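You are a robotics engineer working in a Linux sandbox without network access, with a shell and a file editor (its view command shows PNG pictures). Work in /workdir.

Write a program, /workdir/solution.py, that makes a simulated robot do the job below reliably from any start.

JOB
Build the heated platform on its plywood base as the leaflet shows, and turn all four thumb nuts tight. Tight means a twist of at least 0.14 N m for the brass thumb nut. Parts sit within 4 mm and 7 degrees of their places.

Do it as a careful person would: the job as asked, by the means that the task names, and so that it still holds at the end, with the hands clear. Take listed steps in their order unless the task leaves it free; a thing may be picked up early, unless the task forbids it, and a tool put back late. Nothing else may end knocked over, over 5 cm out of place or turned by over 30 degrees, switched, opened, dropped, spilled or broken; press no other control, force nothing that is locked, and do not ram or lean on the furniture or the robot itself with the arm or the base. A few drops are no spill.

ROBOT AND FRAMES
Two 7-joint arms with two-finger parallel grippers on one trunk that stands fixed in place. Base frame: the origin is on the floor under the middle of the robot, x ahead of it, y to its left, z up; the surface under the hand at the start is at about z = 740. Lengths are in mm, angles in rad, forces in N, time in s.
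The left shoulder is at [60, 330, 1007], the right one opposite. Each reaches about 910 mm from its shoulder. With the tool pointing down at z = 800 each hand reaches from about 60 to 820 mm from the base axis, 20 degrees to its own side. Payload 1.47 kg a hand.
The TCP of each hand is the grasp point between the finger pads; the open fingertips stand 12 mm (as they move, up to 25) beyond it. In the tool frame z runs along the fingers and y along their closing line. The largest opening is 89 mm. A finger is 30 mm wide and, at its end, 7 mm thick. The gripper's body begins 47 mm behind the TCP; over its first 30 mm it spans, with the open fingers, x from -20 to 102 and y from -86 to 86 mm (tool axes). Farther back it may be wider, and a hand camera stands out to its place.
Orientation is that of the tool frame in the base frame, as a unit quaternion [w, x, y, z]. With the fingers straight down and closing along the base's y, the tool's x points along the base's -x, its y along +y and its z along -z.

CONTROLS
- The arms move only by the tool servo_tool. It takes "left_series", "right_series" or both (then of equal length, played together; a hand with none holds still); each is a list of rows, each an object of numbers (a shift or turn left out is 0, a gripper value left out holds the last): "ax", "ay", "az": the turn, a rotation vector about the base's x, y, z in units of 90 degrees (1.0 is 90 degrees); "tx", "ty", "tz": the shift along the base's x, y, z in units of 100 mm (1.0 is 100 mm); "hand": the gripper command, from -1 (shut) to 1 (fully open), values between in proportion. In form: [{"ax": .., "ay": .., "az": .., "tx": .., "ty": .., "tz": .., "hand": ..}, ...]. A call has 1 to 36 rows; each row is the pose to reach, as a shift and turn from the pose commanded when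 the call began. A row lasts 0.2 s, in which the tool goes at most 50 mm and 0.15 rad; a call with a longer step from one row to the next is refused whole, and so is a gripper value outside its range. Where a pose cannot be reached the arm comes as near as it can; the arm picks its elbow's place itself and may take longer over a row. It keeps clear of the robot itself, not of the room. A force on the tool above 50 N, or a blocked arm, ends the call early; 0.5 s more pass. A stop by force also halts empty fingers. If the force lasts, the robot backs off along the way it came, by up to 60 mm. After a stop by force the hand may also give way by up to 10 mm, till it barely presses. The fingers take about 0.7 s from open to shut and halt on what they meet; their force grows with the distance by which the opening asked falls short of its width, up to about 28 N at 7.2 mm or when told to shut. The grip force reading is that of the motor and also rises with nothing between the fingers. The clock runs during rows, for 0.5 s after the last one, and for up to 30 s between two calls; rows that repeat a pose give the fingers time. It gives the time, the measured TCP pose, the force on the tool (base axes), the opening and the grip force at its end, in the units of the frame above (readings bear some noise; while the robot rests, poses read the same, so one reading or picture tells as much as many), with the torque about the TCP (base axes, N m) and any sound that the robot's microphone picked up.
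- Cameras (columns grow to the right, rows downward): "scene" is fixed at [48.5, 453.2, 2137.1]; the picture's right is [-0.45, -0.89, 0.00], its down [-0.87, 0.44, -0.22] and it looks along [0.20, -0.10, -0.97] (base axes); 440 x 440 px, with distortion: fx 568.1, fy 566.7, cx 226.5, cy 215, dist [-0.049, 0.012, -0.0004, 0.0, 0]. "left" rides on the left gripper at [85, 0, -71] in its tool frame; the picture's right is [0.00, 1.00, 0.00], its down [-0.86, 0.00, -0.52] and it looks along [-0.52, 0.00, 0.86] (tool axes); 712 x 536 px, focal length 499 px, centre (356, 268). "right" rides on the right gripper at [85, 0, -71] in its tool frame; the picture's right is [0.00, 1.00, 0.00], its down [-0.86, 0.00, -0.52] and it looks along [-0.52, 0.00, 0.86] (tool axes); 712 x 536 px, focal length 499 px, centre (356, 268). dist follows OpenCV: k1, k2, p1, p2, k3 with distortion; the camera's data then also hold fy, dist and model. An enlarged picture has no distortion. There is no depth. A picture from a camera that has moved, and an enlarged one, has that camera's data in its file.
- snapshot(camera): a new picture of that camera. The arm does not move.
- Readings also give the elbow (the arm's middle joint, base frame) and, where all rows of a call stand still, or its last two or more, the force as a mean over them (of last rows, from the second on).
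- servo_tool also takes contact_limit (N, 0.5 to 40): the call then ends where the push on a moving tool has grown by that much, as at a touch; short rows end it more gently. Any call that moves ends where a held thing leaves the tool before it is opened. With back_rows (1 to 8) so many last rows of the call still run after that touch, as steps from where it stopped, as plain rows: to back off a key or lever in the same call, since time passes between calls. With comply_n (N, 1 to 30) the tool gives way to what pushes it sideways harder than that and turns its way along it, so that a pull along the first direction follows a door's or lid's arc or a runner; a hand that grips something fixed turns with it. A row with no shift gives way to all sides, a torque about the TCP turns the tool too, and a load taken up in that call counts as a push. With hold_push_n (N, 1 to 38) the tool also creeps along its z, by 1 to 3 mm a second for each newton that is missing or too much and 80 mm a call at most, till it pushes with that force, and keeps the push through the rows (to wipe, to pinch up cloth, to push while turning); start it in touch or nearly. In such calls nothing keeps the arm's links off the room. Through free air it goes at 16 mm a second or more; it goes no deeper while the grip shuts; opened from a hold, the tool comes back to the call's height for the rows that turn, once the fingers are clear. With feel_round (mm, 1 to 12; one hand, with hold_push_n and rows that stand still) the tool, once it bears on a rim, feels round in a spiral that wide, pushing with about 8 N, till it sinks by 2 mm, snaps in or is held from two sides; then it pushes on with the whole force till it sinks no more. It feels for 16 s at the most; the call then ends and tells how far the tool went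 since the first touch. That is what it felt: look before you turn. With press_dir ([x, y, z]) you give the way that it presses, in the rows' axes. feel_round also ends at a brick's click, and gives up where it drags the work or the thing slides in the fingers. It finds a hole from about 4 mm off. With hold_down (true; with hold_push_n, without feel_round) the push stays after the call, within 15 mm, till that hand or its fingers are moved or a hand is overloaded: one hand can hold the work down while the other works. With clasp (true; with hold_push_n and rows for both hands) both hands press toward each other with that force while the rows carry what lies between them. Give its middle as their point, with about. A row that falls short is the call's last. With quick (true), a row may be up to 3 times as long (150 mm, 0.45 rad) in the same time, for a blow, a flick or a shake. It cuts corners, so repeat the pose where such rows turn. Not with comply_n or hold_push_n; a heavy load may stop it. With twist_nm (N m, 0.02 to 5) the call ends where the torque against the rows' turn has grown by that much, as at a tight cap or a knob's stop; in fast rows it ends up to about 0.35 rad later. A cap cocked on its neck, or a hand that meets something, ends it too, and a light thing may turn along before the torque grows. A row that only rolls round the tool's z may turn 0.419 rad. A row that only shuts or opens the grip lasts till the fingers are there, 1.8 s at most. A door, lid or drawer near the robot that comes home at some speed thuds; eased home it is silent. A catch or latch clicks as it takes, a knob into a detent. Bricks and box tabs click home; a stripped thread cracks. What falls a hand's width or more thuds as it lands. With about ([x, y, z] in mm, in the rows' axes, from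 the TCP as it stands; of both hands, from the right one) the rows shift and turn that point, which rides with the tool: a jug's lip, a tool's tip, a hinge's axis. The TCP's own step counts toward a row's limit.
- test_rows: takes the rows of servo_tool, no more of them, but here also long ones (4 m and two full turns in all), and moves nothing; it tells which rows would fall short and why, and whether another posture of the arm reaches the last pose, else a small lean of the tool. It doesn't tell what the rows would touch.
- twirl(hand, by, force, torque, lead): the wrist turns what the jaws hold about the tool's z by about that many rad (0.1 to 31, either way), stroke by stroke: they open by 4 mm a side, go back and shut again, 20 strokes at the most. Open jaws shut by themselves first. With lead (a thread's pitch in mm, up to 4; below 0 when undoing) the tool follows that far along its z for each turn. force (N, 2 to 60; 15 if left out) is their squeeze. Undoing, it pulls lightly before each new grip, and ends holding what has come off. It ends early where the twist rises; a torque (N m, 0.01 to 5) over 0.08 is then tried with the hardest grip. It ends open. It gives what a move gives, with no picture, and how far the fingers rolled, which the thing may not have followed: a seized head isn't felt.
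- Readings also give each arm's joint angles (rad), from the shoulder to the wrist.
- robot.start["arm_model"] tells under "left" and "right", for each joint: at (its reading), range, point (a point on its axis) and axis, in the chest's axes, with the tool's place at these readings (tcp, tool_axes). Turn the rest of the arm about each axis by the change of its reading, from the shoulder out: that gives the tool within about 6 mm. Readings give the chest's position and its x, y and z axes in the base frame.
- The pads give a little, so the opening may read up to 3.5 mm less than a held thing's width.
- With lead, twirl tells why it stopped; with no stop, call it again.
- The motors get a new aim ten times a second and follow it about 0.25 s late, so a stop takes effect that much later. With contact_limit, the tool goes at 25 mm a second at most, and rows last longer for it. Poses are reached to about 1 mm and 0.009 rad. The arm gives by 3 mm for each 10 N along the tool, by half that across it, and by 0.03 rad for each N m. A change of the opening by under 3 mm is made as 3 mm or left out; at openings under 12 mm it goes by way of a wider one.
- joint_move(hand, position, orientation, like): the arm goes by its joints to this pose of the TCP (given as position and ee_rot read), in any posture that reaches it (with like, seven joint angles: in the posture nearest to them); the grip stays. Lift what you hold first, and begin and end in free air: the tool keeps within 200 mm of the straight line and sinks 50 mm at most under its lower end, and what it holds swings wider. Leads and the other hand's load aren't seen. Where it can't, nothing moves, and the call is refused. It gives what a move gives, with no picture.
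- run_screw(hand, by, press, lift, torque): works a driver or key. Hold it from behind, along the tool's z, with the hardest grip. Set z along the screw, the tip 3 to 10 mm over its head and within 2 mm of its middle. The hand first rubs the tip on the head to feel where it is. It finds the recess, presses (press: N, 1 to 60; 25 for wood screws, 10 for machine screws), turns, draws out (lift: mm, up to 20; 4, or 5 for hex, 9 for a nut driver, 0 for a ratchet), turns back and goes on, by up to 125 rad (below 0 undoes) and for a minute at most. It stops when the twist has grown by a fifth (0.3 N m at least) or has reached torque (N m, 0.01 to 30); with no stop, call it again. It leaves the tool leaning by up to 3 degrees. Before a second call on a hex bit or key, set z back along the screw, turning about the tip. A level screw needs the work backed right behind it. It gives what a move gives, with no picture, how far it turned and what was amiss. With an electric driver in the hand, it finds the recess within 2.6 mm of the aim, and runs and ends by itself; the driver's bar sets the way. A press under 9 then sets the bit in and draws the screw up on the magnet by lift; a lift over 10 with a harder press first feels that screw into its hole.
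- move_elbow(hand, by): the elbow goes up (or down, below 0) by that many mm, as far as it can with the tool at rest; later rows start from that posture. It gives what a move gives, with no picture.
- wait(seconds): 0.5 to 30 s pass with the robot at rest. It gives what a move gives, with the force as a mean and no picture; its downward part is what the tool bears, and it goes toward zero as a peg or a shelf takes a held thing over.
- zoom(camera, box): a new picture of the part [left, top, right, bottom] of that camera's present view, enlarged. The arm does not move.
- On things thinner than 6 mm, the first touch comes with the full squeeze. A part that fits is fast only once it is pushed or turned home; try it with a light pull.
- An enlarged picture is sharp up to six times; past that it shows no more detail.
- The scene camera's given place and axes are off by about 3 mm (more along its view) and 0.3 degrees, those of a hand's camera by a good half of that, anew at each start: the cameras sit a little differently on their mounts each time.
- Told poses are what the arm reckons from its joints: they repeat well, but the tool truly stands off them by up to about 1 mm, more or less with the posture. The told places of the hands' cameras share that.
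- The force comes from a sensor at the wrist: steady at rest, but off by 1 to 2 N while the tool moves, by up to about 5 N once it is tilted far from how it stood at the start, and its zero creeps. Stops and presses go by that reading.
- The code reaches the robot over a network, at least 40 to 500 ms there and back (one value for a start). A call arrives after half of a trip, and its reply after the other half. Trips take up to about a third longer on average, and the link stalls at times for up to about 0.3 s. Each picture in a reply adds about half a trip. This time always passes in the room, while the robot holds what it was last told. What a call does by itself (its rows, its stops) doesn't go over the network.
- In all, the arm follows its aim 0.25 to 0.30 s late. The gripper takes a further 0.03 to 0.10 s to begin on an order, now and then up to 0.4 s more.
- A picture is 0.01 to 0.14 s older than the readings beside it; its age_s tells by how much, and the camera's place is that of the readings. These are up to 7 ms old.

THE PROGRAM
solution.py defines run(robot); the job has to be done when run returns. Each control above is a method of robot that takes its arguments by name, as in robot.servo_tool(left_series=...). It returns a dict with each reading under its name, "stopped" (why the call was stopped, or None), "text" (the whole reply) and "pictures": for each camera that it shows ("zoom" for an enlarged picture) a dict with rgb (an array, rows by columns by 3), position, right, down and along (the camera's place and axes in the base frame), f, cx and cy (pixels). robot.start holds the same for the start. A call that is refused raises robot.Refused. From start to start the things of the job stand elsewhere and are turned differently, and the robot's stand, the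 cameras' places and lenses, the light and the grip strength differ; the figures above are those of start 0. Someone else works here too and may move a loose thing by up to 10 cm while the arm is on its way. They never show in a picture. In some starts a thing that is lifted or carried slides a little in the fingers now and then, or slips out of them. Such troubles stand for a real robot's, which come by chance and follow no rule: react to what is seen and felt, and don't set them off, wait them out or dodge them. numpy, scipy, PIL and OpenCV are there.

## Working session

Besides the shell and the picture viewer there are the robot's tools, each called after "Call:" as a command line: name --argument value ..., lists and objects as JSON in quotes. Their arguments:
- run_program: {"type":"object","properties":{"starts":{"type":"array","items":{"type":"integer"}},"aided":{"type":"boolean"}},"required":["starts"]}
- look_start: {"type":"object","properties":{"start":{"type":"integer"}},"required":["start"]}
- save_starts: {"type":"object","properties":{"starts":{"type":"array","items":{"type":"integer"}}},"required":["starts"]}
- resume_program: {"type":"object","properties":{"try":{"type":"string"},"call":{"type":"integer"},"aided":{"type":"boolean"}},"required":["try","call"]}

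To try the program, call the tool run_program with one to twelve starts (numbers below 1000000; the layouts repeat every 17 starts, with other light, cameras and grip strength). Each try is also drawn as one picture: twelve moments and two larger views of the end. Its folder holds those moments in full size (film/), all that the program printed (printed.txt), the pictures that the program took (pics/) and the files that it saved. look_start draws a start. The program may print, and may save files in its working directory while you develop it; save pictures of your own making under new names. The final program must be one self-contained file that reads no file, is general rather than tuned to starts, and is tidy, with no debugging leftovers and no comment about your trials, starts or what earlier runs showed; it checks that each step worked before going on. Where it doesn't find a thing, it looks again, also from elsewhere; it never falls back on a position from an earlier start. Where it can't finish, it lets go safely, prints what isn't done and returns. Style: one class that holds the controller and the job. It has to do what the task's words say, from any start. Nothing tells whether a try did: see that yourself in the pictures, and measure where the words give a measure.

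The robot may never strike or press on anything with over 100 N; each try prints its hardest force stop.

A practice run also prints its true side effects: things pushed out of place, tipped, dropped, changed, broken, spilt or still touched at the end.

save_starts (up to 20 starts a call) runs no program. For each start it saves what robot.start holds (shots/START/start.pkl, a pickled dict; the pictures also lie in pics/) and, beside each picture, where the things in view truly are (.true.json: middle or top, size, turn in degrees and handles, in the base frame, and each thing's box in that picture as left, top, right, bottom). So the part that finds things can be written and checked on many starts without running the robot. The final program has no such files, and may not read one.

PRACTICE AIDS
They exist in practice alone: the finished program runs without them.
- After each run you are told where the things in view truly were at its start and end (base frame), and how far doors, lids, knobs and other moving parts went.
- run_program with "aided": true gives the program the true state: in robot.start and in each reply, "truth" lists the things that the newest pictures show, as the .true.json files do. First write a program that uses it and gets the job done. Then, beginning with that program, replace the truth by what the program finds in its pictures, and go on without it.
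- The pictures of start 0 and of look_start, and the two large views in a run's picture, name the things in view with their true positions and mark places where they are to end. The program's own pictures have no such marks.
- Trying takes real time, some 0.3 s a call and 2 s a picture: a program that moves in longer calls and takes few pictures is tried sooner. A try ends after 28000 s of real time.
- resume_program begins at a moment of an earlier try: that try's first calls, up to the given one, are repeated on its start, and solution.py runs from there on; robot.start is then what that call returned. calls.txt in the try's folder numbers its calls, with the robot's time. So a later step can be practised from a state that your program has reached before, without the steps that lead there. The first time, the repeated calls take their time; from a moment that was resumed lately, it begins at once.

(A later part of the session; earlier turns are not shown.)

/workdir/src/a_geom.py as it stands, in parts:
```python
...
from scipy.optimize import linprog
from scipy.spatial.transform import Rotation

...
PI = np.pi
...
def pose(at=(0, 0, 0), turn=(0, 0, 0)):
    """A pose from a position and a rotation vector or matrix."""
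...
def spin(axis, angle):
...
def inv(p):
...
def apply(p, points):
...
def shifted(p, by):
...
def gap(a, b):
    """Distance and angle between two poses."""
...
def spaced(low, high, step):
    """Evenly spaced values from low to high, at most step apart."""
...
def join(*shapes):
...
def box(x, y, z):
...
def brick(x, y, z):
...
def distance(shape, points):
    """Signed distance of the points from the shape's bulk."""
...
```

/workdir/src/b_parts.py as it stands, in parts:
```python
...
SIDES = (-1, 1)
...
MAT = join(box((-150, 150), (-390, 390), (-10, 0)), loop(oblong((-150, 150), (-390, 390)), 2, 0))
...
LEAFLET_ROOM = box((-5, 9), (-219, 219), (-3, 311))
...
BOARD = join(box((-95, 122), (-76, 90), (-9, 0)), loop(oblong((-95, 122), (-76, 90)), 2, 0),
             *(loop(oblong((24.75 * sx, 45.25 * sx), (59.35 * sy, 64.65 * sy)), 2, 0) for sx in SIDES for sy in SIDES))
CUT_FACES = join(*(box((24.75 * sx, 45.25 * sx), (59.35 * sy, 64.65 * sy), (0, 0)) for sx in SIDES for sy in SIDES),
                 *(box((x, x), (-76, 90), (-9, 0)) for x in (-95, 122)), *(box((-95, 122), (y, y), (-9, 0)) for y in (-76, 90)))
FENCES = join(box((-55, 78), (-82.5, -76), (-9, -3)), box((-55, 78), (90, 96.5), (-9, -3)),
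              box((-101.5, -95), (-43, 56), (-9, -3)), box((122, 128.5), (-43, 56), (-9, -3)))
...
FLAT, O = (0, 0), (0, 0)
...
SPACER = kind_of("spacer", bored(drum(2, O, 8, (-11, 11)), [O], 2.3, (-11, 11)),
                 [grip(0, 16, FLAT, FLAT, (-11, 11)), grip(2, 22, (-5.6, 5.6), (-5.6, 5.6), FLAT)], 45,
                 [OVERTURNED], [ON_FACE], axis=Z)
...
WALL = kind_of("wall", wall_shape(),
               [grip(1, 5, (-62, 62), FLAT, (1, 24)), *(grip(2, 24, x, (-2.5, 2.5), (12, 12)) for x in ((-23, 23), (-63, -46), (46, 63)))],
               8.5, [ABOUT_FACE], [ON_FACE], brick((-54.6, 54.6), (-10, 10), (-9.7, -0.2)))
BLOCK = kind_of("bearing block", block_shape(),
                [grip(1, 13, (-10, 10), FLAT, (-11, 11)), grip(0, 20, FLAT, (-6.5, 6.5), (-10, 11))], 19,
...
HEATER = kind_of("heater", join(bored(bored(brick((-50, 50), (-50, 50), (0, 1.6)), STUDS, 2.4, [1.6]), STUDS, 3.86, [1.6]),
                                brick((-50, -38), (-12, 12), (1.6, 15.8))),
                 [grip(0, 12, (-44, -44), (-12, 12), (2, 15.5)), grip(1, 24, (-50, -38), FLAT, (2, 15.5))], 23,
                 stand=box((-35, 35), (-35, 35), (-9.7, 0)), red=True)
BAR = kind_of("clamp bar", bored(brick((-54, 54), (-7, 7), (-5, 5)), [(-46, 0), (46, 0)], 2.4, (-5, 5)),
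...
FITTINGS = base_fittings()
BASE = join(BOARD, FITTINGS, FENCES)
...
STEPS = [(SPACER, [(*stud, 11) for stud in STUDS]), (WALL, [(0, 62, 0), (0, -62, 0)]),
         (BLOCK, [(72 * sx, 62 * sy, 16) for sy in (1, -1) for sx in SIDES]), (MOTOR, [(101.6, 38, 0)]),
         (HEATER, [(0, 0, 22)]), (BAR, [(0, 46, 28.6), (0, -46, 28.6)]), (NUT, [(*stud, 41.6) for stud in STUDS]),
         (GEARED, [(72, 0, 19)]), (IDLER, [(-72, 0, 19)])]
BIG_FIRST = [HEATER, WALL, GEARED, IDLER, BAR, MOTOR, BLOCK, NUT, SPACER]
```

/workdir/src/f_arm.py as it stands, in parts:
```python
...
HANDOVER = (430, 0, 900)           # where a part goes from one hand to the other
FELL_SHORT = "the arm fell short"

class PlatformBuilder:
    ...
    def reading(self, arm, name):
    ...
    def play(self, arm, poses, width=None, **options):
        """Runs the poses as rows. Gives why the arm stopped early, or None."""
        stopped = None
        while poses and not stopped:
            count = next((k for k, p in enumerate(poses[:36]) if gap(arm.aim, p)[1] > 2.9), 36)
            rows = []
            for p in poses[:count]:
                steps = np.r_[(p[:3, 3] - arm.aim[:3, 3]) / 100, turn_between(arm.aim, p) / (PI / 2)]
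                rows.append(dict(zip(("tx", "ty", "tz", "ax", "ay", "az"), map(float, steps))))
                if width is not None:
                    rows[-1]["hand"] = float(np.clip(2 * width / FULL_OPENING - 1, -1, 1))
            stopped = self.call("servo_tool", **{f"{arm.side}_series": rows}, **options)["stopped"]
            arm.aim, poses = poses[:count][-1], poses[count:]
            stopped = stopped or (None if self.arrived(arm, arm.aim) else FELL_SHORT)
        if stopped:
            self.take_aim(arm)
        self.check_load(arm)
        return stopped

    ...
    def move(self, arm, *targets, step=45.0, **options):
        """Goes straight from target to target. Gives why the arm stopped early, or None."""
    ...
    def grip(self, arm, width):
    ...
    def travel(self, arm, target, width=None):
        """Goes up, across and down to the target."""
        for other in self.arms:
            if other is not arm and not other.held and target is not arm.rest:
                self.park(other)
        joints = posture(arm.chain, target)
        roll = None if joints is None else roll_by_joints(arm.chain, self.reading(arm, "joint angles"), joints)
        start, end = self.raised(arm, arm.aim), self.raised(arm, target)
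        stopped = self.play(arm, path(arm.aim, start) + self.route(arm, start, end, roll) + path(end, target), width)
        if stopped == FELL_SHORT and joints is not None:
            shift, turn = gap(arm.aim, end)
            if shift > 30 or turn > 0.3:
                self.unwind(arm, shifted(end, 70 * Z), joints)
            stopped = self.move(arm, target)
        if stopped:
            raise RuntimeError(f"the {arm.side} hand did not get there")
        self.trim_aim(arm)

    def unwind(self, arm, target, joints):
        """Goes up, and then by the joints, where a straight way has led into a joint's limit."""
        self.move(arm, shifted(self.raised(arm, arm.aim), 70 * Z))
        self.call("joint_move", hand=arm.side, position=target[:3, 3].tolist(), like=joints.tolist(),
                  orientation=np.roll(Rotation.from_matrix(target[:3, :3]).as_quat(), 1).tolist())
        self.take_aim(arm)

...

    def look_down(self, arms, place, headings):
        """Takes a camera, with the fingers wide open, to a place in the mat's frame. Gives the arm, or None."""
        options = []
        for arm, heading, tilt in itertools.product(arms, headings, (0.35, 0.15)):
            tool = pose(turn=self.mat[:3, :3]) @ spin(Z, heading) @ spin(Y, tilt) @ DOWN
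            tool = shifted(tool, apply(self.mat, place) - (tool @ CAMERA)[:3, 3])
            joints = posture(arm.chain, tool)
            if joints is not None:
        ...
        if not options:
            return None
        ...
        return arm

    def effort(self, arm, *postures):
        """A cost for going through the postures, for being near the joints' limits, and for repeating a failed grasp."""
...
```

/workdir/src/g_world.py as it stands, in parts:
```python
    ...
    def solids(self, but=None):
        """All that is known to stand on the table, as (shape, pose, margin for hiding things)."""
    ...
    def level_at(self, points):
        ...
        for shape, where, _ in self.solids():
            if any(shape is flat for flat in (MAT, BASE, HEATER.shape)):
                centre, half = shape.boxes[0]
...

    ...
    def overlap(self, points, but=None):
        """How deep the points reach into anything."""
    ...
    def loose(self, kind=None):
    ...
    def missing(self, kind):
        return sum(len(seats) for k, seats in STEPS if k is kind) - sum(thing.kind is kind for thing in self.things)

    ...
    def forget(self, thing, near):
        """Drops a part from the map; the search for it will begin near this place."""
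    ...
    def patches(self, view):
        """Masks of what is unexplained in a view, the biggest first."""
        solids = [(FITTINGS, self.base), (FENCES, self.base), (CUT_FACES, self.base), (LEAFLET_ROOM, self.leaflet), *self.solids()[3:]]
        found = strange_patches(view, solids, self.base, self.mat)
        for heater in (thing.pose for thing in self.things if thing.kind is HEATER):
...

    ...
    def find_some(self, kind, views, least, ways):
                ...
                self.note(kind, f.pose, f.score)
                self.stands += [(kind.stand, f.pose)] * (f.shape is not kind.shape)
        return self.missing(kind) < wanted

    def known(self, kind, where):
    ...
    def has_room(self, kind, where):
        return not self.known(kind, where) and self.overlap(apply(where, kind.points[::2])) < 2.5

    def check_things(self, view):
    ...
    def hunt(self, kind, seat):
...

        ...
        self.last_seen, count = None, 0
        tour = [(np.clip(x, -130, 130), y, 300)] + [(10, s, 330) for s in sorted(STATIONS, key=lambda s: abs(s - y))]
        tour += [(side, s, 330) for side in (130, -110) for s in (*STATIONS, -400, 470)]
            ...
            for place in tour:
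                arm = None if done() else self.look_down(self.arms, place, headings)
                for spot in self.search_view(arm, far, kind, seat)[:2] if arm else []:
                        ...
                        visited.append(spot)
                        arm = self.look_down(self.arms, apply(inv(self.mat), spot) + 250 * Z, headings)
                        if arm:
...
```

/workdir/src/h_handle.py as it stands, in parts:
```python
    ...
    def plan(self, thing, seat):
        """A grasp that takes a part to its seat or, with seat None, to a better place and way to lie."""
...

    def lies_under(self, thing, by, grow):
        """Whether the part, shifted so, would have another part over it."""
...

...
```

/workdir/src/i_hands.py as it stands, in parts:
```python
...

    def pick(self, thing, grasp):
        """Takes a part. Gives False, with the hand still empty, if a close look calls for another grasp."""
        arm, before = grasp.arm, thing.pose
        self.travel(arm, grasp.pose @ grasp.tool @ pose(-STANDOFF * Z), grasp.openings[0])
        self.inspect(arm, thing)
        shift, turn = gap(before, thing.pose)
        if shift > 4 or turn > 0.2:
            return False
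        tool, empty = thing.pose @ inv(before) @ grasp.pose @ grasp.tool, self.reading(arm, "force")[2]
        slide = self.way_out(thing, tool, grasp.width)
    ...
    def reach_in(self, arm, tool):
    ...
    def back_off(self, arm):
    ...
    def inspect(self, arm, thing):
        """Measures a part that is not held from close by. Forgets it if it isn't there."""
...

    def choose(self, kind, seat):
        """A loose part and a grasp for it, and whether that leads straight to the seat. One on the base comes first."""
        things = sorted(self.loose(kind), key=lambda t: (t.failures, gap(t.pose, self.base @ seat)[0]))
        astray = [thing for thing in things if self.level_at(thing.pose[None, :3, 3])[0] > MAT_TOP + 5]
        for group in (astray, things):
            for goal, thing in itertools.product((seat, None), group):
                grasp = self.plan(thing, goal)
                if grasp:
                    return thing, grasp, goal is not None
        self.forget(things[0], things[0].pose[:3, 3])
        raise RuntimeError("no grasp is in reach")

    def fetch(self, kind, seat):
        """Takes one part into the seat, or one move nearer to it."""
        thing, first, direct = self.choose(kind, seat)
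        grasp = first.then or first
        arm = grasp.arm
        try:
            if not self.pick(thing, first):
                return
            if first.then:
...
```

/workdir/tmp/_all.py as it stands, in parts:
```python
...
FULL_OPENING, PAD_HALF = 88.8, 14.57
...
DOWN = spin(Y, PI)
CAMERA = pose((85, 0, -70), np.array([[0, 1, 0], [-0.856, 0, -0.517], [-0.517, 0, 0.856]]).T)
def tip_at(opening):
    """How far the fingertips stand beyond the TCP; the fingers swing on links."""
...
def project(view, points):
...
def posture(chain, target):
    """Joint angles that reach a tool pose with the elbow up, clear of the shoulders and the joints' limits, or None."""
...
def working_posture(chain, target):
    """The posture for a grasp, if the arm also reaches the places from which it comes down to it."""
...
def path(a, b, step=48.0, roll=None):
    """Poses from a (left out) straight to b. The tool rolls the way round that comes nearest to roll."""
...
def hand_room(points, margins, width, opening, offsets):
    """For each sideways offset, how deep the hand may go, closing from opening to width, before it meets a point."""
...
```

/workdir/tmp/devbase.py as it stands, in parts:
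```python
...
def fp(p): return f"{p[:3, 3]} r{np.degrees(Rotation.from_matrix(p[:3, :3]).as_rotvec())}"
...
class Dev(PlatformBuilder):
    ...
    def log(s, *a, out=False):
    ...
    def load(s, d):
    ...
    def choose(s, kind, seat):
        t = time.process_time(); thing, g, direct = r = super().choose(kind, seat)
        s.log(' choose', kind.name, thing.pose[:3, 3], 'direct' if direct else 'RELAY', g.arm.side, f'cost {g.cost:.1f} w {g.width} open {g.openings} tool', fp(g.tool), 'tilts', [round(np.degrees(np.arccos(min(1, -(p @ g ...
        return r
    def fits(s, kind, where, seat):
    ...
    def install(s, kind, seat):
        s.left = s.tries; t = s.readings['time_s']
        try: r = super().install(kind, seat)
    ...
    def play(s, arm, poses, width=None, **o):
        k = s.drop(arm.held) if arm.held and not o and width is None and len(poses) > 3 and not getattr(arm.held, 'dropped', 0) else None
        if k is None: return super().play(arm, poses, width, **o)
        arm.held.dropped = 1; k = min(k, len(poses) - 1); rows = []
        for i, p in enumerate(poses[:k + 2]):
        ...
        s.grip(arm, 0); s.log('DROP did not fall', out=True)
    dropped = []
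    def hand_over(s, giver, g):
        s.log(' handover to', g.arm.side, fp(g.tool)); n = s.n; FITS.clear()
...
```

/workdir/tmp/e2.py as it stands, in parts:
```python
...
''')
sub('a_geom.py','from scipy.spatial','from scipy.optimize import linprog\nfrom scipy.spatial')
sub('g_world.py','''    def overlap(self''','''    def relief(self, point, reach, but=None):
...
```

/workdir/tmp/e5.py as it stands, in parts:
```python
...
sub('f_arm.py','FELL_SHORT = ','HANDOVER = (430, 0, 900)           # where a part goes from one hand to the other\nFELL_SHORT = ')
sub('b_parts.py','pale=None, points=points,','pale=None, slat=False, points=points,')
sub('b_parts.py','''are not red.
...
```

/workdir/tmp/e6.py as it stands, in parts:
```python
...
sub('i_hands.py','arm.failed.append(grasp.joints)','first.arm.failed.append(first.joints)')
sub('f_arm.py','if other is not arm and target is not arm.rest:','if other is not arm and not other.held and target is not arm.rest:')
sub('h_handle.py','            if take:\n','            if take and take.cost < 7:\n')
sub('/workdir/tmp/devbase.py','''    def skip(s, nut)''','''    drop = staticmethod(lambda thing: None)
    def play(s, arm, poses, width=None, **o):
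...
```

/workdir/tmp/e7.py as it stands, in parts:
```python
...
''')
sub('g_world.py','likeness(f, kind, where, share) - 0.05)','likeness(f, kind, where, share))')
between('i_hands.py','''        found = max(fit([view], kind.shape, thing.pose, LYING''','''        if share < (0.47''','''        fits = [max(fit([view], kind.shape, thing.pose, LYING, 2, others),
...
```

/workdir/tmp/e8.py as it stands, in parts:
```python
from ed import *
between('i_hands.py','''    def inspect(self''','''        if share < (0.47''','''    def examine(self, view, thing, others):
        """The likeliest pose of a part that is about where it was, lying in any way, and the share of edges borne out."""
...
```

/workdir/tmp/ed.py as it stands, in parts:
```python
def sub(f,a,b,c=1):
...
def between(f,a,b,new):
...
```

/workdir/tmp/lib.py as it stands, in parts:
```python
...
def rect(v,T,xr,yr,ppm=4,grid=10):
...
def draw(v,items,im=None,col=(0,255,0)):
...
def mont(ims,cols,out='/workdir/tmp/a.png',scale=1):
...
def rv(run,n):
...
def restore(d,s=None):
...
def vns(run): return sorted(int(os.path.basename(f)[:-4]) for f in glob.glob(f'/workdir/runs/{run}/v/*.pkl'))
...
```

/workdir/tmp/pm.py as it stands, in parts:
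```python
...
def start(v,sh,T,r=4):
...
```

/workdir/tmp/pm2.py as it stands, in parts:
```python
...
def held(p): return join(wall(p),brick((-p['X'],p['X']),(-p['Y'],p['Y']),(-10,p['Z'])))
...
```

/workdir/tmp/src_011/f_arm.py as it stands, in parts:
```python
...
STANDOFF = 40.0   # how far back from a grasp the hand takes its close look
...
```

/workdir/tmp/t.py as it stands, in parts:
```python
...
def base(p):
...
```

```bash
cd /workdir; grep -l "handover" runs/017*/log.txt; r=$(basename $(dirname $(grep -l "handover" runs/017*/log.txt|head -1))); W=200 ./lg $r 398 445 a
```

```text
runs/017_start25/log.txt
[398 1122s] l 11r [1.05 430.03 0.07] h1.00 8.0s -> [514. 483.1 985.3] F [0.7 0.7 0.5] o 88.8 0.0 
[402 1130s] l 22r [-0.95 -473.27 -0.06] h1.00 8.2s -> [513.5 10.2 985.7] F [0.5 0.9 0.4] o 88.8 0.0 
[403 1132s] l 3r [-0.09 -45.07 -0.01] h1.00 1.6s -> [513.5 -36. 985.1] F [0.6 0.7 0.5] o 88.8 0.0 
[407 1132s] HUNT ['wall', 'clamp bar'] -> ['wall'] [('clamp bar', '[387.96 311.42 756.85] r[80.34 48.37 48.31]', np.float64(0.94)), ('clamp bar', '[379.64 96.13 754.78] r[0.03 -0.05 35.]', np.float64(
[407 1132s] choose clamp bar [387.96 311.42 756.85] direct right cost 12.5 w 10 open [20.0, 16.0] tool [-52.9 23.57 0.] r[89.44 11.77 11.77] tilts [15, 47] 3.4cpu
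[408 1144s] l 20r [-253.48 615.49 14.99] 12.7s -> [260.2 580.7 999.9] F [0.7 0.8 0.2] o 88.8 0.0 
[409 1150s] r 20r [98.4 835.47 -181.2] h-0.55 5.6s -> [358.3 256.1 818.4] F [-1.5 -0.8 -0.2] o 19.6 0.0 
[410 1150s] inspect clamp bar [388.95 311.62 756.96] r[80.31 48.51 48.41] d[0.99 0.2 0.11] r[0.01 0.03 0.16] [1. 1. 0.91 0.89 0.49 0.56] tr[0.05 -0.62 0.04] yaw 62.0 tilt 90
[411 1153s] r 9r [5.97 9.13 -38.33] {cl7} 3.4s -> [364.1 264.8 780.6] F [-1.7 -0.3 0.1] o 19.6 0.0 
[412 1154s] r 1r [0. 0. 0.] h-1.00 1.2s -> [364.2 264.8 781.] F [-1.7 -0.2 0.2] o 10.0 28.1 
[413 1156s] r 2r [0. 0. 8.] {cl15} 1.2s -> [364.2 265.2 788.4] F [-1.7 -0.2 -0.6] o 10.0 27.8 
[414 1159s] r 13r [12.73 -281.45 128.13] 3.4s -> [376.7 -16.5 916.5] F [-2.3 0.9 -0.8] o 10.0 28.3 
[414 1159s] handover to left [0. 0. 12.89] r[180. 0. 0.]
[415 1159s] measure hold d[0.04 0.22 -0.05] r[-0.01 0.12 0.19] base d[0. 0. 0.] r[0. 0. 0.] [0.96 0.93 0.91 0.93 0.96] in base [201.72 -92.22 140.91] r[100.79 100.89 42.03] tr[-0.81 1.1 0.19] yaw 0.0 
[416 1164s] l 13r [170.03 -486.11 -6.35] h-0.32 4.7s -> [429.4 93.7 993.5] F [0.5 0.8 0.6] o 30.4 0.0 
[417 1165s] l 4r [-0.03 -56.6 -56.46] 1.5s -> [429.9 36.7 938.] F [0.7 1. 0.7] o 30.4 0.1 
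[419 1168s] l 9r [-0.98 -28.91 -29.03] {cl7} 3.2s -> [429.6 8.8 908.1] F [0.3 1. 0.5] o 30.4 0.0 
[420 1170s] l 1r [0. 0. 0.] h-1.00 1.2s -> [429.3 8.6 908.3] F [0.8 0.7 0.6] o 14.0 27.9 
[421 1171s] r 1r [0. 0. 0.] h-0.41 1.2s -> [377.2 -16.8 916.6] F [-2.5 0.6 -0.3] o 26.4 0.1 
[422 1173s] r 5r [-31.14 -81.9 82.] 1.8s -> [345.5 -99.5 998.4] F [-2.5 0.2 0.1] o 26.4 0.0 
[422 1173s] handover fits [0.96 0.93 0.91 0.93 0.96 1.]
[423 1176s] r 13r [-85.86 -481.48 1.37] 3.4s -> [259.5 -579.5 999.7] F [-1.9 -0.2 0.] o 26.4 0.0 
[424 1180s] l 15r [140.56 192.17 -64.92] 3.9s -> [569.7 201.2 843.1] F [0.8 0.7 0.4] o 14.0 27.7 
[425 1180s] measure hold d[0.41 0.05 0.1] r[-0. -0.03 -0.03] base d[-0.45 2.02 -0.08] r[0.02 0.04 -0.02] [0.86 0.86 0.85 0.86 0.87 0.98] in base [1.15 46.52 71.09] r[-0.19 -0.08 0.02] tr[0.4 0.57 1.12
[426 1183s] l 5r [-0.41 1.64 -17.77] {cl8} 2.8s -> [569.1 202.5 825.4] F [0.8 0.7 0.5] o 14.0 28.1 
[427 1186s] l 12r [0. -0.02 -27.9] {cl4} 3.2s -> [569.2 202.4 797.1] F [0.6 0.7 0.5] o 14.0 27.8 
[427 1186s] lower left -1.91 d[0.09 0.04 -1.91] r[0.01 0.29 0.06]
[428 1186s] measure hold d[-0.03 -0.01 0.06] r[0.01 -0.11 0.02] base d[-0.21 -0.55 0.67] r[-0.11 -0.24 -0.07] [0.76 0.76 0.77 0.76 0.76 0.98] in base [-0.61 46.35 24.16] r[-0.45 0.13 0.1] tr[-0.1 0.34
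[428 1186s] fits True d[0.37 0.61 -2.84] r[0.13 0.45 0.1]
[429 1188s] l 1r [0. 0. 0.] h-0.55 2.3s -> [569.3 202.3 797.5] F [0.7 0.7 0.3] o 19.6 0.1 
[430 1190s] l 3r [0.03 0.01 40.] 1.4s -> [569. 202.1 837.8] F [0.6 -0.2 0.4] o 19.6 0.1 
[432 1190s] inspect clamp bar [568.88 202.34 764.54] r[-0.02 -0.02 -90.61] d[-0.21 -0.34 -19.28] r[-0.18 -0.31 -0.22] [0.36 0.41 0.27 0.47 0.94 0.94] tr[0.12 1.66 0.46] yaw -90.0 tilt 0
[432 1190s] review [0.36 0.41 0.27 0.47 0.94 0.94] in base [-0.32 46.07 4.88] tr[0.12 1.66 0.46] yaw -90.0 tilt 0
[432 1190s] fits False d[0.15 0.29 -22.12] r[0.06 0.2 -0.1]
[432 1190s] TROUBLE clamp bar it did not stay in its seat 
[432 1190s] fits False d[0.15 0.29 -22.12] r[0.06 0.2 -0.1]
[432 1190s] choose clamp bar [568.88 202.34 764.54] direct left cost 2.1 w 14 open [24.0, 20.0] tool [0. 0. 21.36] r[180. 0. 0.] tilts [0, 0] 0.2cpu
[433 1193s] l 3r [-0.26 0. -11.62] h-0.46 3.1s -> [568.8 202.8 826.1] F [0.7 0.7 0.4] o 23.6 0.1 
[434 1193s] inspect clamp bar [569.13 202.89 764.41] r[-0.08 -0.08 -90.61] d[0.25 0.56 -0.13] r[-0.07 0. 0.01] [0.94 0.94] tr[-0.13 1.11 0.59] yaw -90.0 tilt 0
[435 1196s] l 9r [0.26 0.49 -40.16] {cl7} 3.1s -> [569.1 202.6 785.6] F [0.7 0.6 0.5] o 23.6 0.2 
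[436 1197s] l 1r [0. 0. 0.] h-1.00 1.4s -> [569.1 202.5 785.9] F [0.4 0.8 0.6] o 14.0 27.8 
[437 1199s] l 2r [0. 0. 8.] {cl15} 1.3s -> [569.2 202.8 793.9] F [0.6 0.8 -0.1] o 14.0 28.0 
[438 1200s] l 4r [-0.47 -0.85 50.52] 1.6s -> [568.9 201.9 844.6] F [0.6 0.8 -0.3] o 14.0 27.4 
[439 1200s] measure hold d[-0.01 -0. 0.17] r[-0.01 0.15 0.04] base d[0.28 0.57 -0.6] r[0.14 0.22 0.07] [0.87 0.87 0.87 0.87 0.86 0.99] in base [0.45 45.9 64.35] r[0.31 -0.52 -0.22] tr[-0.02 0.88 0.76]
[440 1203s] l 4r [0.42 0.14 -10.69] {cl8} 2.5s -> [569.7 202.7 833.4] F [0.6 0.6 0.] o 14.0 28.1 
[441 1206s] l 12r [-0.09 -0.08 -27.86] {cl4} 3.3s -> [569.1 202.4 806.] F [0.6 0.8 0.3] o 14.0 28.0 
[441 1206s] lower left -1.25 d[-0.01 0.21 -1.25] r[-0.05 -0. -0.24]
[442 1206s] measure hold d[0.03 -0.02 -0.01] r[0.02 0. -0.02] base d[-0.2 0.11 -0.02] r[-0.02 0.04 -0.01] [0.76 0.56 0.63 0.64 0.75 0.98] in base [-0.03 46.19 25.81] r[0.09 -0.07 -0.21] tr[-0.13 1.25 
[442 1206s] fits True d[0.19 0.03 -1.19] r[-0.07 -0.09 -0.21]
[443 1208s] l 1r [0. 0. 0.] h-0.55 2.1s -> [569.1 202.2 806.] F [0.6 0.8 0.5] o 20.0 0.1 
[444 1210s] l 3r [0. -0.15 40.] 1.4s -> [568.5 201.7 845.4] F [0.8 0.6 0.2] o 20.0 0.0 
```

```bash
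cd /workdir; W=260 ./lg 017_start27 540 556 a; echo; grep -h "SHORT" runs/017*/log.txt | sed -E 's/ +/ /g' | cut -c1-260 | awk 'NR%3==0' | head -20
```

```text
[541 1232s] l 6r [117.71 32.4 -79.68] h1.00 9.1s -> [631.2 450.8 904.8] F [-0.3 0. 0.] o 88.8 0.1 
[544 1237s] l 8r [-98.41 -236.67 0.06] h1.00 5.7s -> [532.2 214.1 905.5] F [-0.5 0. 0.] o 88.8 0.1 
[550 1246s] l 7r [-19.81 -210.58 79.6] h1.00 8.8s -> [515.2 20.4 978.3] F [-0.4 0. 0.] o 88.8 0.0 
[550 1246s] SHORT [3.06, -1.005, -1.63, 1.302, -1.136, 1.993, 2.765] left hand out of reach, approached as far as the arm can: row 6 (row 6: joint 1 at its end (1 is at the shoulder); short by 17.0 mm and 0.0 rad) | left joints allow a turn about the tool's z 
[551 1248s] l 1r [-2.63 -16.7 6.48] 1.9s -> [514.5 19.4 980.6] F [-0.8 0.4 0.1] o 88.8 0.0 
[551 1248s] SHORT [3.06, -1.009, -1.621, 1.3, -1.141, 1.997, 2.777] left hand out of reach, approached as far as the arm can: row 1 (row 1: joint 1 at its end (1 is at the shoulder); short by 17.0 mm and 0.0 rad) | left joints allow a turn about the tool's z o
[551 1248s] HUNT ['wall'] -> ['wall'] [] 60s
[551 1248s] TROUBLE wall the left hand did not get there 
[552 1251s] l 8r [-11.71 264.31 -25.82] h1.00 2.6s -> [501.8 282.7 954.1] F [-0.4 -0.1 0.1] o 88.8 0.1 

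[175 480s] SHORT [3.063, -1.044, -1.567, 1.288, -1.183, 2.044, 2.786] left hand out of reach, approached as far as the arm can: row 1 (row 1: joint 1 at its end (1 is at the shoulder); short by 16.0 mm and 0.0 rad) | left joints allow a turn about the tool's z
[218 570s] SHORT [3.061, -0.988, -1.637, 1.297, -1.117, 1.995, 2.772] left hand out of reach, approached as far as the arm can: row 6 (row 6: joint 1 at its end (1 is at the shoulder); short by 17.0 mm and 0.0 rad) | left joints allow a turn about the tool's z
[399 1016s] SHORT [3.06, -1.011, -1.623, 1.302, -1.143, 1.997, 2.77] left hand out of reach, approached as far as the arm can: row 1 (row 1: joint 1 at its end (1 is at the shoulder); short by 17.0 mm and 0.0 rad) | left joints allow a turn about the tool's z 
[474 1129s] SHORT [3.063, -1.047, -1.581, 1.293, -1.183, 2.032, 2.78] left hand out of reach, approached as far as the arm can: row 6 (row 6: joint 1 at its end (1 is at the shoulder); short by 17.0 mm and 0.0 rad) | left joints allow a turn about the tool's z
[513 1188s] SHORT [3.065, -1.063, -1.56, 1.292, -1.201, 2.044, 2.787] left hand out of reach, approached as far as the arm can: row 1 (row 1: joint 1 at its end (1 is at the shoulder); short by 17.0 mm and 0.0 rad) | left joints allow a turn about the tool's z
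[588 1305s] SHORT [3.063, -1.063, -1.562, 1.29, -1.197, 2.046, 2.784] left hand out of reach, approached as far as the arm can: row 6 (row 6: joint 1 at its end (1 is at the shoulder); short by 17.0 mm and 0.0 rad) | left joints allow a turn about the tool's z
```

```bash
cd /workdir; python3 -c "
import pickle
st=pickle.load(open('shots/0/start.pkl','rb'))
for s in ('left','right'): print(s, st['arm_model'][s]['range'])
"; grep -c SHORT runs/01[4-7]*/log.txt
```

```text
left [[-3.05433, 3.05433], [-2.02458, 2.05949], [-3.05433, 3.05433], [-0.05236, 3.15905], [-3.05433, 3.05433], [-1.65806, 3.10669], [-3.05433, 3.05433]]
right [[-3.05433, 3.05433], [-2.02458, 2.05949], [-3.05433, 3.05433], [-0.05236, 3.15905], [-3.05433, 3.05433], [-1.65806, 3.10669], [-3.05433, 3.05433]]
runs/014_start28/log.txt:0
runs/014_start30/log.txt:0
runs/014_start33/log.txt:0
runs/014_start48/log.txt:0
runs/015_start35/log.txt:0
runs/015_start36/log.txt:6
runs/015_start41/log.txt:0
runs/015_start50/log.txt:0
runs/016_start35/log.txt:0
runs/016_start39/log.txt:0
runs/016_start40/log.txt:0
runs/016_start50/log.txt:1
runs/017_start17/log.txt:1
runs/017_start20/log.txt:0
runs/017_start25/log.txt:0
runs/017_start27/log.txt:19
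```

```bash
cd /workdir; grep -h -E "HUNT|TROUBLE" runs/014_start28/log.txt runs/014_start33/log.txt runs/015_start35/log.txt runs/016_start40/log.txt runs/016_start50/log.txt | cut -c1-220; ls runs/014_start33/v | grep png | sort -n | tail -40 | tr '\n' ' '
```

```text
[102 207s] TROUBLE bearing block it is not where it was
[104 211s] HUNT ['bearing block'] -> [] [('bearing block', '[728.93 517.81 760.81] r[  0.    -0.01 -74.61]', np.float64(0.8))] 4s
[273 644s] TROUBLE tighten it did not get tight
[282 690s] TROUBLE tighten it jammed on the thread
[290 728s] TROUBLE tighten it jammed on the thread
[302 760s] TROUBLE thumb nut it slipped out of the fingers
[304 764s] HUNT ['thumb nut'] -> [] [('thumb nut', '[562.56 -12.44 757.73] r[-0.  0. -0.]', np.float64(0.86))] 4s
[215 417s] TROUBLE clamp bar it met something on the way down
[222 430s] HUNT ['clamp bar'] -> [] [('clamp bar', '[424.54 594.54 754.8 ] r[ -0.02   0.02 -89.48]', np.float64(1.0))] 2s
[360 871s] TROUBLE thumb nut it slipped out of the fingers
[362 875s] HUNT ['thumb nut'] -> [] [('thumb nut', '[413.68  -2.01 757.72] r[-0.    0.01  0.  ]', np.float64(0.94))] 4s
[378 902s] TROUBLE thumb nut it did not stay in its seat
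[102 174s] TROUBLE wall it does not go in
[129 208s] HUNT ['wall'] -> ['wall'] [] 29s
[137 226s] TROUBLE wall it met something on the way down
[234 368s] HUNT ['wall'] -> ['wall', 'bearing block'] [('wall', '[590.05 235.36 771.88] r[  0.97   0.68 -89.82]', np.float64(0.56))] 138s
[242 387s] TROUBLE wall it slipped out of the fingers
[362 580s] HUNT ['wall', 'bearing block'] -> [] [('bearing block', '[490.72 641.61 746.46] r[  0.31 127.14 127.2 ]', np.float64(0.86)), ('wall', '[583.43 238.64 772.3 ] r[ -8.86   4.13 -89.41]', np.float64(0.66)), ('wall
[218 337s] TROUBLE heater it slipped out of the fingers 
[221 341s] HUNT ['heater'] -> [] [('heater', '[535.97 441.13 749.95] r[-0.06  0.05 89.45]', np.float64(0.69))] 4s
[227 356s] TROUBLE heater the fingers did not close on it 
[229 360s] TROUBLE heater it is not where it was 
[323 504s] HUNT ['heater'] -> [] [('heater', '[535.39 445.85 757.38] r[  -0.01   14.18 -179.09]', np.float64(0.75))] 144s
[329 518s] TROUBLE heater the fingers did not close on it 
[335 526s] TROUBLE heater the fingers did not close on it 
[341 535s] TROUBLE heater the fingers did not close on it 
[347 544s] TROUBLE heater the fingers did not close on it 
[61 113s] TROUBLE spacer it slipped out of the fingers 
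[66 120s] HUNT ['spacer'] -> [] [('spacer', '[385.8  771.87 747.98] r[  22.7  -115.03 -115.04]', np.float64(0.9))] 6s
[310 633s] TROUBLE thumb nut it is not where it was 
[313 636s] HUNT ['thumb nut'] -> [] [('thumb nut', '[520.45 -59.26 747.62] r[32.67 -1.15 -0.25]', np.float64(0.82))] 4s
265.png 270.png 271.png 274.png 275.png 278.png 280.png 281.png 288.png 290.png 295.png 296.png 300.png 301.png 304.png 305.png 308.png 310.png 312.png 317.png 319.png 324.png 326.png 331.png 333.png 338.png 340.png 345.png 347.png 352.png 354.png 356.png 362.png 364.png 369.png 370.png 373.png 374.png 377.png 378.png 
```

```bash
cd /workdir/tmp; cat > t48.py <<'E'
from lib import *
ims=[]
for run,n in (('014_start33',362),('014_start28',304),('016_start50',312),('016_start40',221)):
    if not os.path.exists(f'/workdir/runs/{run}/v/{n}.png'): n=max(k for k in vns(run) if k<=n)
    v=rv(run,n)
    try:
        b=restore(v.state); im=draw(v,b.stands)
    except Exception as e: print(e); im=v.rgb[...,::-1].copy()
    ims.append(im)
mont(ims,2)
E
OMP_NUM_THREADS=1 python3 t48.py
```

```text
(no output)
```

View /workdir/tmp/a.png

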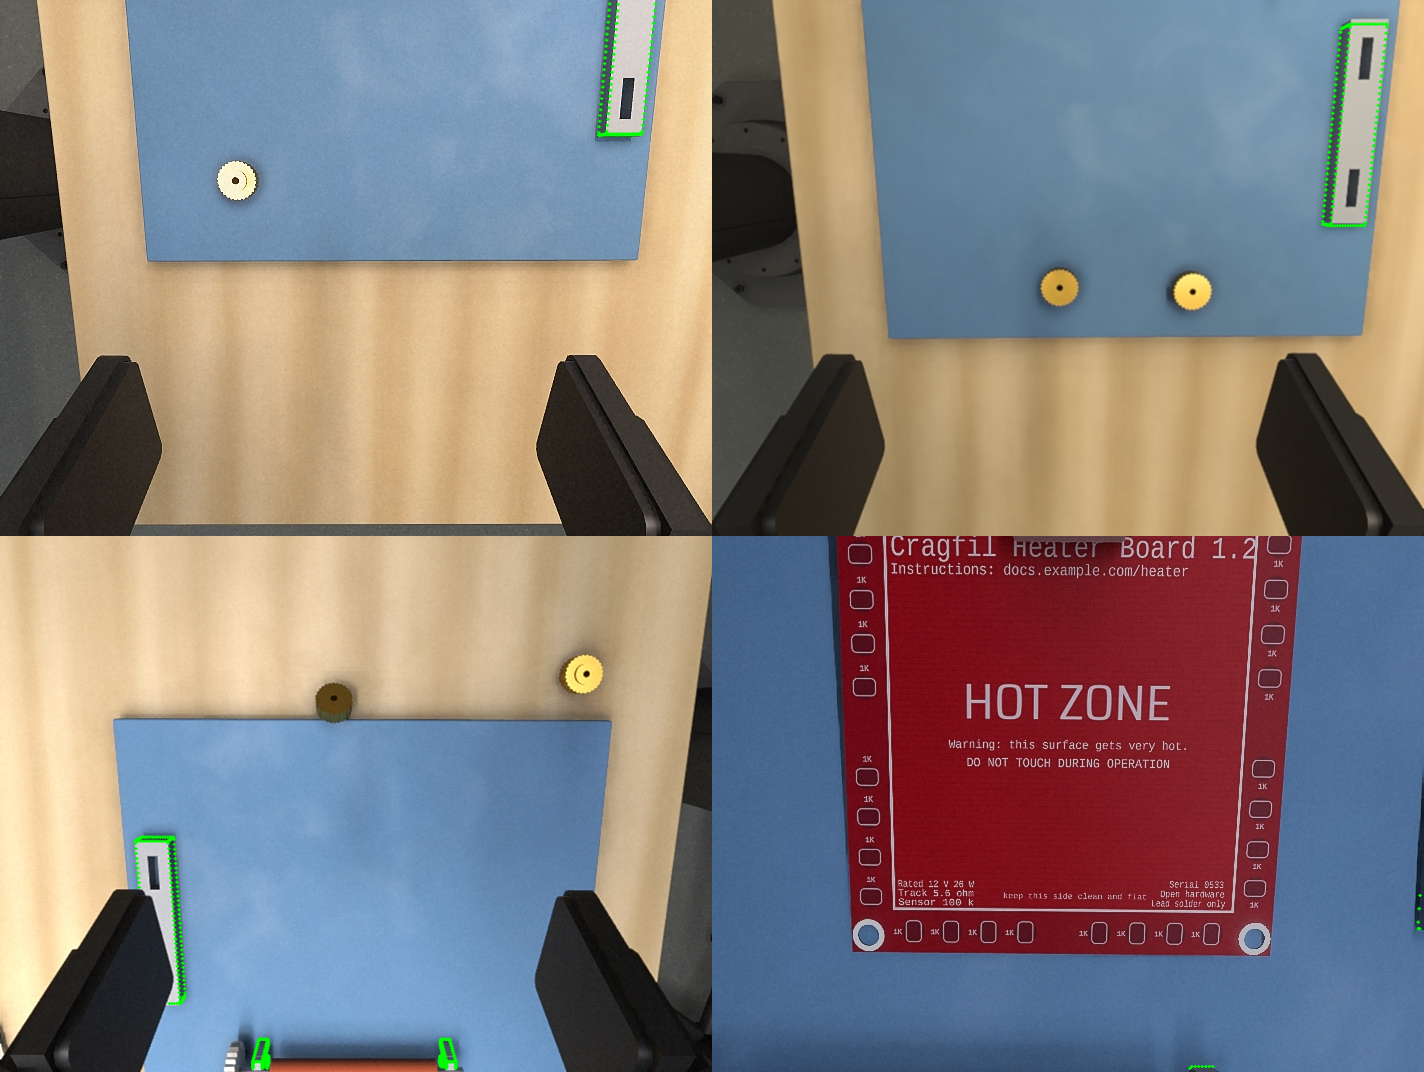

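```bash
cd /workdir/tmp; cat > t48.py <<'E'
from lib import *
ims=[]
for d in sorted(glob.glob('/workdir/runs/01[456]_*')):
    run=os.path.basename(d); got=0
    for n in vns(run):
        st=pickle.load(open(f'{d}/v/{n}.pkl','rb'))
        s=st['state']
        if not any(t['kind']==0 and t['seat'] is not None for t in s['things']): continue
        T=[T for i,T in s['stands'] if i==0]
        if not T: continue
        v=Record(camera=st['camera'],eye=st['camera'][:3,3],f=st['f'],centre=st['centre'])
        px=project(v,T[0][:3,3])
        if 100<px[0]<612 and 80<px[1]<420 and got<1:
            v=rv(run,n); got+=1
            if len(ims)<6: ims.append(rect(v,T[0],(-70,70),(-70,70),3,20)); print(run,n)
mont(ims,3)
E
OMP_NUM_THREADS=1 python3 t48.py
```

```text
014_start33 222
```

View /workdir/tmp/a.png

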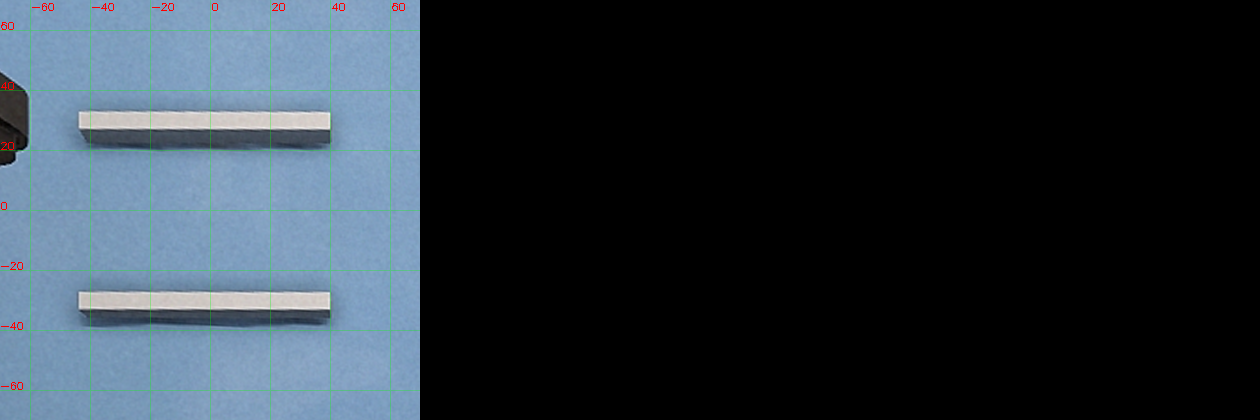

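```bash
cd /workdir; cp -r src tmp/src_017; cd tmp; cat > e1.py <<'E'
from ed import *
sub('b_parts.py',"stand=box((-35, 35), (-35, 35), (-9.7, 0)), red=True)","stand=join(*(brick((-43, 41), (27 * s, 33 * s), (-9.7, 0)) for s in SIDES)), red=True)")
sub('b_parts.py',"""               [grip(1, 5, (-62, 62), FLAT, (1, 24)), *(grip(2, 24, x, (-2.5, 2.5), (12, 12)) for x in ((-23, 23), (-63, -46), (46, 63)))],
""","""               [grip(1, 5, (-62, 62), FLAT, (1, 24)),
                *(grip(2, 24, x, (-2.5, 2.5), (12, 12)) for x in ((-23, 23), (-63, -46), (46, 63), (-84, -79), (79, 84)))],
""")
between('f_arm.py',"        if stopped == FELL_SHORT and joints is not None:","        if stopped:\n            raise RuntimeError(f\"the {arm.side} hand","""        if stopped == FELL_SHORT and gap(arm.aim, end)[0] < 30 and gap(arm.aim, end)[1] < 0.3:
            stopped = self.move(arm, target)
        if joints is not None and (stopped == FELL_SHORT or not stopped and self.cramped(arm)):
            self.unwind(arm, shifted(end, 70 * Z), joints)
            stopped = self.move(arm, target)
""")
sub('f_arm.py','''    def unwind(self''','''    def cramped(self, arm):
        return np.abs(self.reading(arm, "joint angles") - arm.chain.limits)[:, ::2].min() < 0.05

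    def unwind(self''')
between('f_arm.py',"    def look_down(","    def effort(",'''    def look_down(self, arms, place, headings, centred=False):
        """Takes a camera, with the fingers wide open, to a place in the mat's frame. Gives the arm, or None.

        If centred, it stands back so far that the spot under that place lies in the clear part of its picture.
        """
        options = []
        for arm, heading, tilt in itertools.product(arms, headings, (0.35, 0.15)):
            tool = pose(turn=self.mat[:3, :3]) @ spin(Z, heading) @ spin(Y, tilt) @ DOWN
            sight = apply(pose(turn=(tool @ CAMERA)[:3, :3]), (0, -0.14, 1))
            tool = shifted(tool, apply(self.mat, place) - (tool @ CAMERA)[:3, 3] + centred * place[2] * (sight / sight[2] - Z))
            joints = posture(arm.chain, tool)
            if joints is not None:
                options.append((self.effort(arm, joints) - 5 * tilt, arm, tool))
        for _, arm, tool in sorted(options, key=lambda option: option[0])[:2]:
            try:
                self.travel(arm, tool, FULL_OPENING)
                return arm
            except self.troubles as trouble:
                print(f"looking: {trouble}")
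        return None

''')
sub('g_world.py',"for flat in (MAT, BASE, HEATER.shape)","for flat in (MAT, BASE, WALL.stand, HEATER.shape)")
sub('g_world.py','''        solids = [(FITTINGS, self.base), (FENCES, self.base), (CUT_FACES, self.base), (LEAFLET_ROOM, self.leaflet), *self.solids()[3:]]
''','''        solids = [(FITTINGS, self.base), (FENCES, self.base), (CUT_FACES, self.base), (LEAFLET_ROOM, self.leaflet)]
        solids += [solid for solid in self.solids()[3:] if solid[0] is not WALL.stand or not self.missing(WALL)]
''')
sub('g_world.py','''                self.stands += [(kind.stand, f.pose)] * (f.shape is not kind.shape)
''','''                if f.shape is not kind.shape and sum(shape is kind.stand for shape, _ in self.stands) < count_of(kind):
                    self.stands.append((kind.stand, f.pose))
''')
sub('g_world.py',"return sum(len(seats) for k, seats in STEPS if k is kind) - sum(","return count_of(kind) - sum(")
sub('b_parts.py',"NUT, SPACER]\n","NUT, SPACER]\n\n\ndef count_of(kind):\n    return sum(len(seats) for other, seats in STEPS if other is kind)\n")
sub('g_world.py','''        return not self.known(kind, where) and self.overlap(apply(where, kind.points[::2])) < 2.5
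''','''        home = any(shape is kind.stand and gap(place, where)[0] < 5 for shape, place in self.stands)
        return not self.known(kind, where) and (home or self.overlap(apply(where, kind.points[::2])) < 2.5)
''')
sub('g_world.py',"tour = [(np.clip(x, -130, 130), y, 300)] +","tour = [(np.clip(x, -170, 170), y, 300)] +")
sub('g_world.py',"self.look_down(self.arms, place, headings)","self.look_down(self.arms, place, headings, place is tour[0])")
sub('g_world.py',"+ 250 * Z, headings)","+ 250 * Z, headings, True)")
sub('h_handle.py','''    def lies_under(''','''    def plan_push(self, thing):
        """An arm, and the two ends of a level stroke by which its shut fingers push a part into free room."""
        points, crowd = apply(thing.pose, thing.kind.points), self.crowd(thing.kind, thing.pose, 1.5, thing)
        tall, options = KDTree(crowd.points[crowd.points[:, 2] > points[:, 2].min() + 3, :2]), []
        for k in range(24):
            frame = pose(apply(thing.pose, thing.kind.middle), Z * k * PI / 12) @ DOWN
            ahead = apply(inv(frame), points)
            ahead = ahead[np.abs(ahead[:, 1]) < 7]
            stroke = ahead[:, 0].min() - 20 + spaced(0, PUSH + 4, 3)
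            depth = hand_room(apply(inv(frame), crowd.points), crowd.margins, 0, 0, stroke).min()
            bite = depth + tip_at(0) - ahead[ahead[:, 0] < stroke[0] + 28, 2].min()
            room = sum(min(tall.query((points + frame[:3, 0] * PUSH * part)[:, :2])[0].min(), 20) for part in (0.5, 1))
            ends = [frame @ pose((x, 0, depth - max(bite - 10, 0))) for x in stroke[[0, -1]]]
            for arm in self.arms if bite > 2 else ():
                postures = [working_posture(arm.chain, end) for end in ends]
                if all(p is not None for p in postures):
                    options.append((self.effort(arm, *postures) - room / 4, arm, *ends))
        if not options:
            self.forget(thing, thing.pose[:3, 3])
            raise RuntimeError("it is out of reach")
        return min(options, key=lambda option: option[0])[1:]

    def lies_under(''')
sub('a_geom.py',"from scipy.spatial.transform","from scipy.spatial import KDTree\nfrom scipy.spatial.transform")
sub('f_arm.py','FELL_SHORT = "','PUSH = 30.0                        # how far a part is pushed that cannot be grasped where it lies\nFELL_SHORT = "')
between('i_hands.py','''        arm, before = grasp.arm, thing.pose''','''        tool, empty = ''','''        arm, before = grasp.arm, thing.pose
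        if not self.approach(arm, thing, grasp.pose @ grasp.tool, grasp.openings[0]):
            return False
''')
sub('i_hands.py','''    def pick(self''','''    def approach(self, arm, thing, tool, opening):
        """Stands back from a tool pose at a part and looks at it closely. Gives whether it lies much as was thought."""
        before = thing.pose
        self.travel(arm, tool @ pose(-STANDOFF * Z), opening)
        self.inspect(arm, thing)
        shift, turn = gap(before, thing.pose)
        return shift < 4 and turn < 0.2

    def push(self, thing):
        """Pushes a part to where it can be grasped."""
        arm, start, end = self.plan_push(thing)
        if self.approach(arm, thing, start, 0):
            self.forget(thing, thing.pose[:3, 3] + (end - start)[:3, 3])
            self.reach_in(arm, start)
            self.move(arm, end, step=5, contact_limit=8)
            self.back_off(arm)

    def pick(self''')
between('i_hands.py','''    def choose(''','''        grasp = first.then or first''','''    def choose(self, kind, seat):
        """A loose part, a grasp for it if there is one, and whether that leads straight to the seat.

        A part that lies on the base comes first.
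        """
        things = sorted(self.loose(kind), key=lambda t: (t.failures, gap(t.pose, self.base @ seat)[0]))
        astray = [thing for thing in things if distance(BOARD, apply(inv(self.base), thing.pose[None, :3, 3] * (1 - Z) + self.base[2, 3] * Z)) < 1]
        for group in (astray, things):
            for goal, thing in itertools.product((seat, None), group):
                grasp = self.plan(thing, goal) if thing.failures < 4 else None
                if grasp:
                    return thing, grasp, goal is not None
        return things[0], None, False

    def fetch(self, kind, seat):
        """Takes one part into the seat, or one move nearer to it."""
        thing, first, direct = self.choose(kind, seat)
        if first is None:
            return self.push(thing)
''')
sub('i_hands.py',"if distance(BOARD, apply(inv(self.base), thing.pose[None, :3, 3] * (1 - Z) + self.base[2, 3] * Z)) < 1]","if distance(BOARD, apply(inv(self.base), [thing.pose[:3, 3]]) * (1 - Z)) < 1]")
f='/workdir/tmp/devbase.py'
sub(f,'''        t = time.process_time(); thing, g, direct = r = super().choose(kind, seat)
''','''        t = time.process_time(); thing, g, direct = r = super().choose(kind, seat)
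        if g is None: s.log('PUSH', kind.name, fp(thing.pose), out=True); return r
''')
sub(f,"and not getattr(arm.held, 'dropped', 0) else None","and s.to_drop > 0 else None")
sub(f,"arm.held.dropped = 1; ","s.to_drop -= 1; ")
sub(f,"s.left = s.tries; t =","s.left = s.tries; s.to_drop = s.drops; t =")
sub(f,"    dropped = []\n","    dropped = []; drops = 1; to_drop = 0\n")
E
python3 e1.py; cd ..; ./mk; cat tmp/t47.py
```

```text
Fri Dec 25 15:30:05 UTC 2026
from lib import *
ims=[]
for s in (17,20,25,27):
    run=f'017_start{s}'; ns=vns(run)
    for n,name,k,at in drops(run):
        if name!='wall': continue
        m=next(x for x in ns if x>n); T=tr(run,m,'wall')
        if not T: print(run,n,'no truth'); continue
        t=min(T,key=lambda t:norm(np.array(t['centre'])-at))
        print(run,n,m,k,at.round(),t['centre'],t['yaw'],t['tilt'])
        v=rv(run,m); c=project(v,np.array(t['centre'],float)).astype(int); im=np.pad(v.rgb[...,::-1],((200,200),(200,200),(0,0)))
        im=im[np.clip(c[1],0,536)+20:np.clip(c[1],0,536)+380,np.clip(c[0],0,712)+110:np.clip(c[0],0,712)+290].copy(); cv2.putText(im,f'{s}:{m}',(2,14),0,.5,(0,0,255),1); ims.append(im)
mont(ims,9)
```

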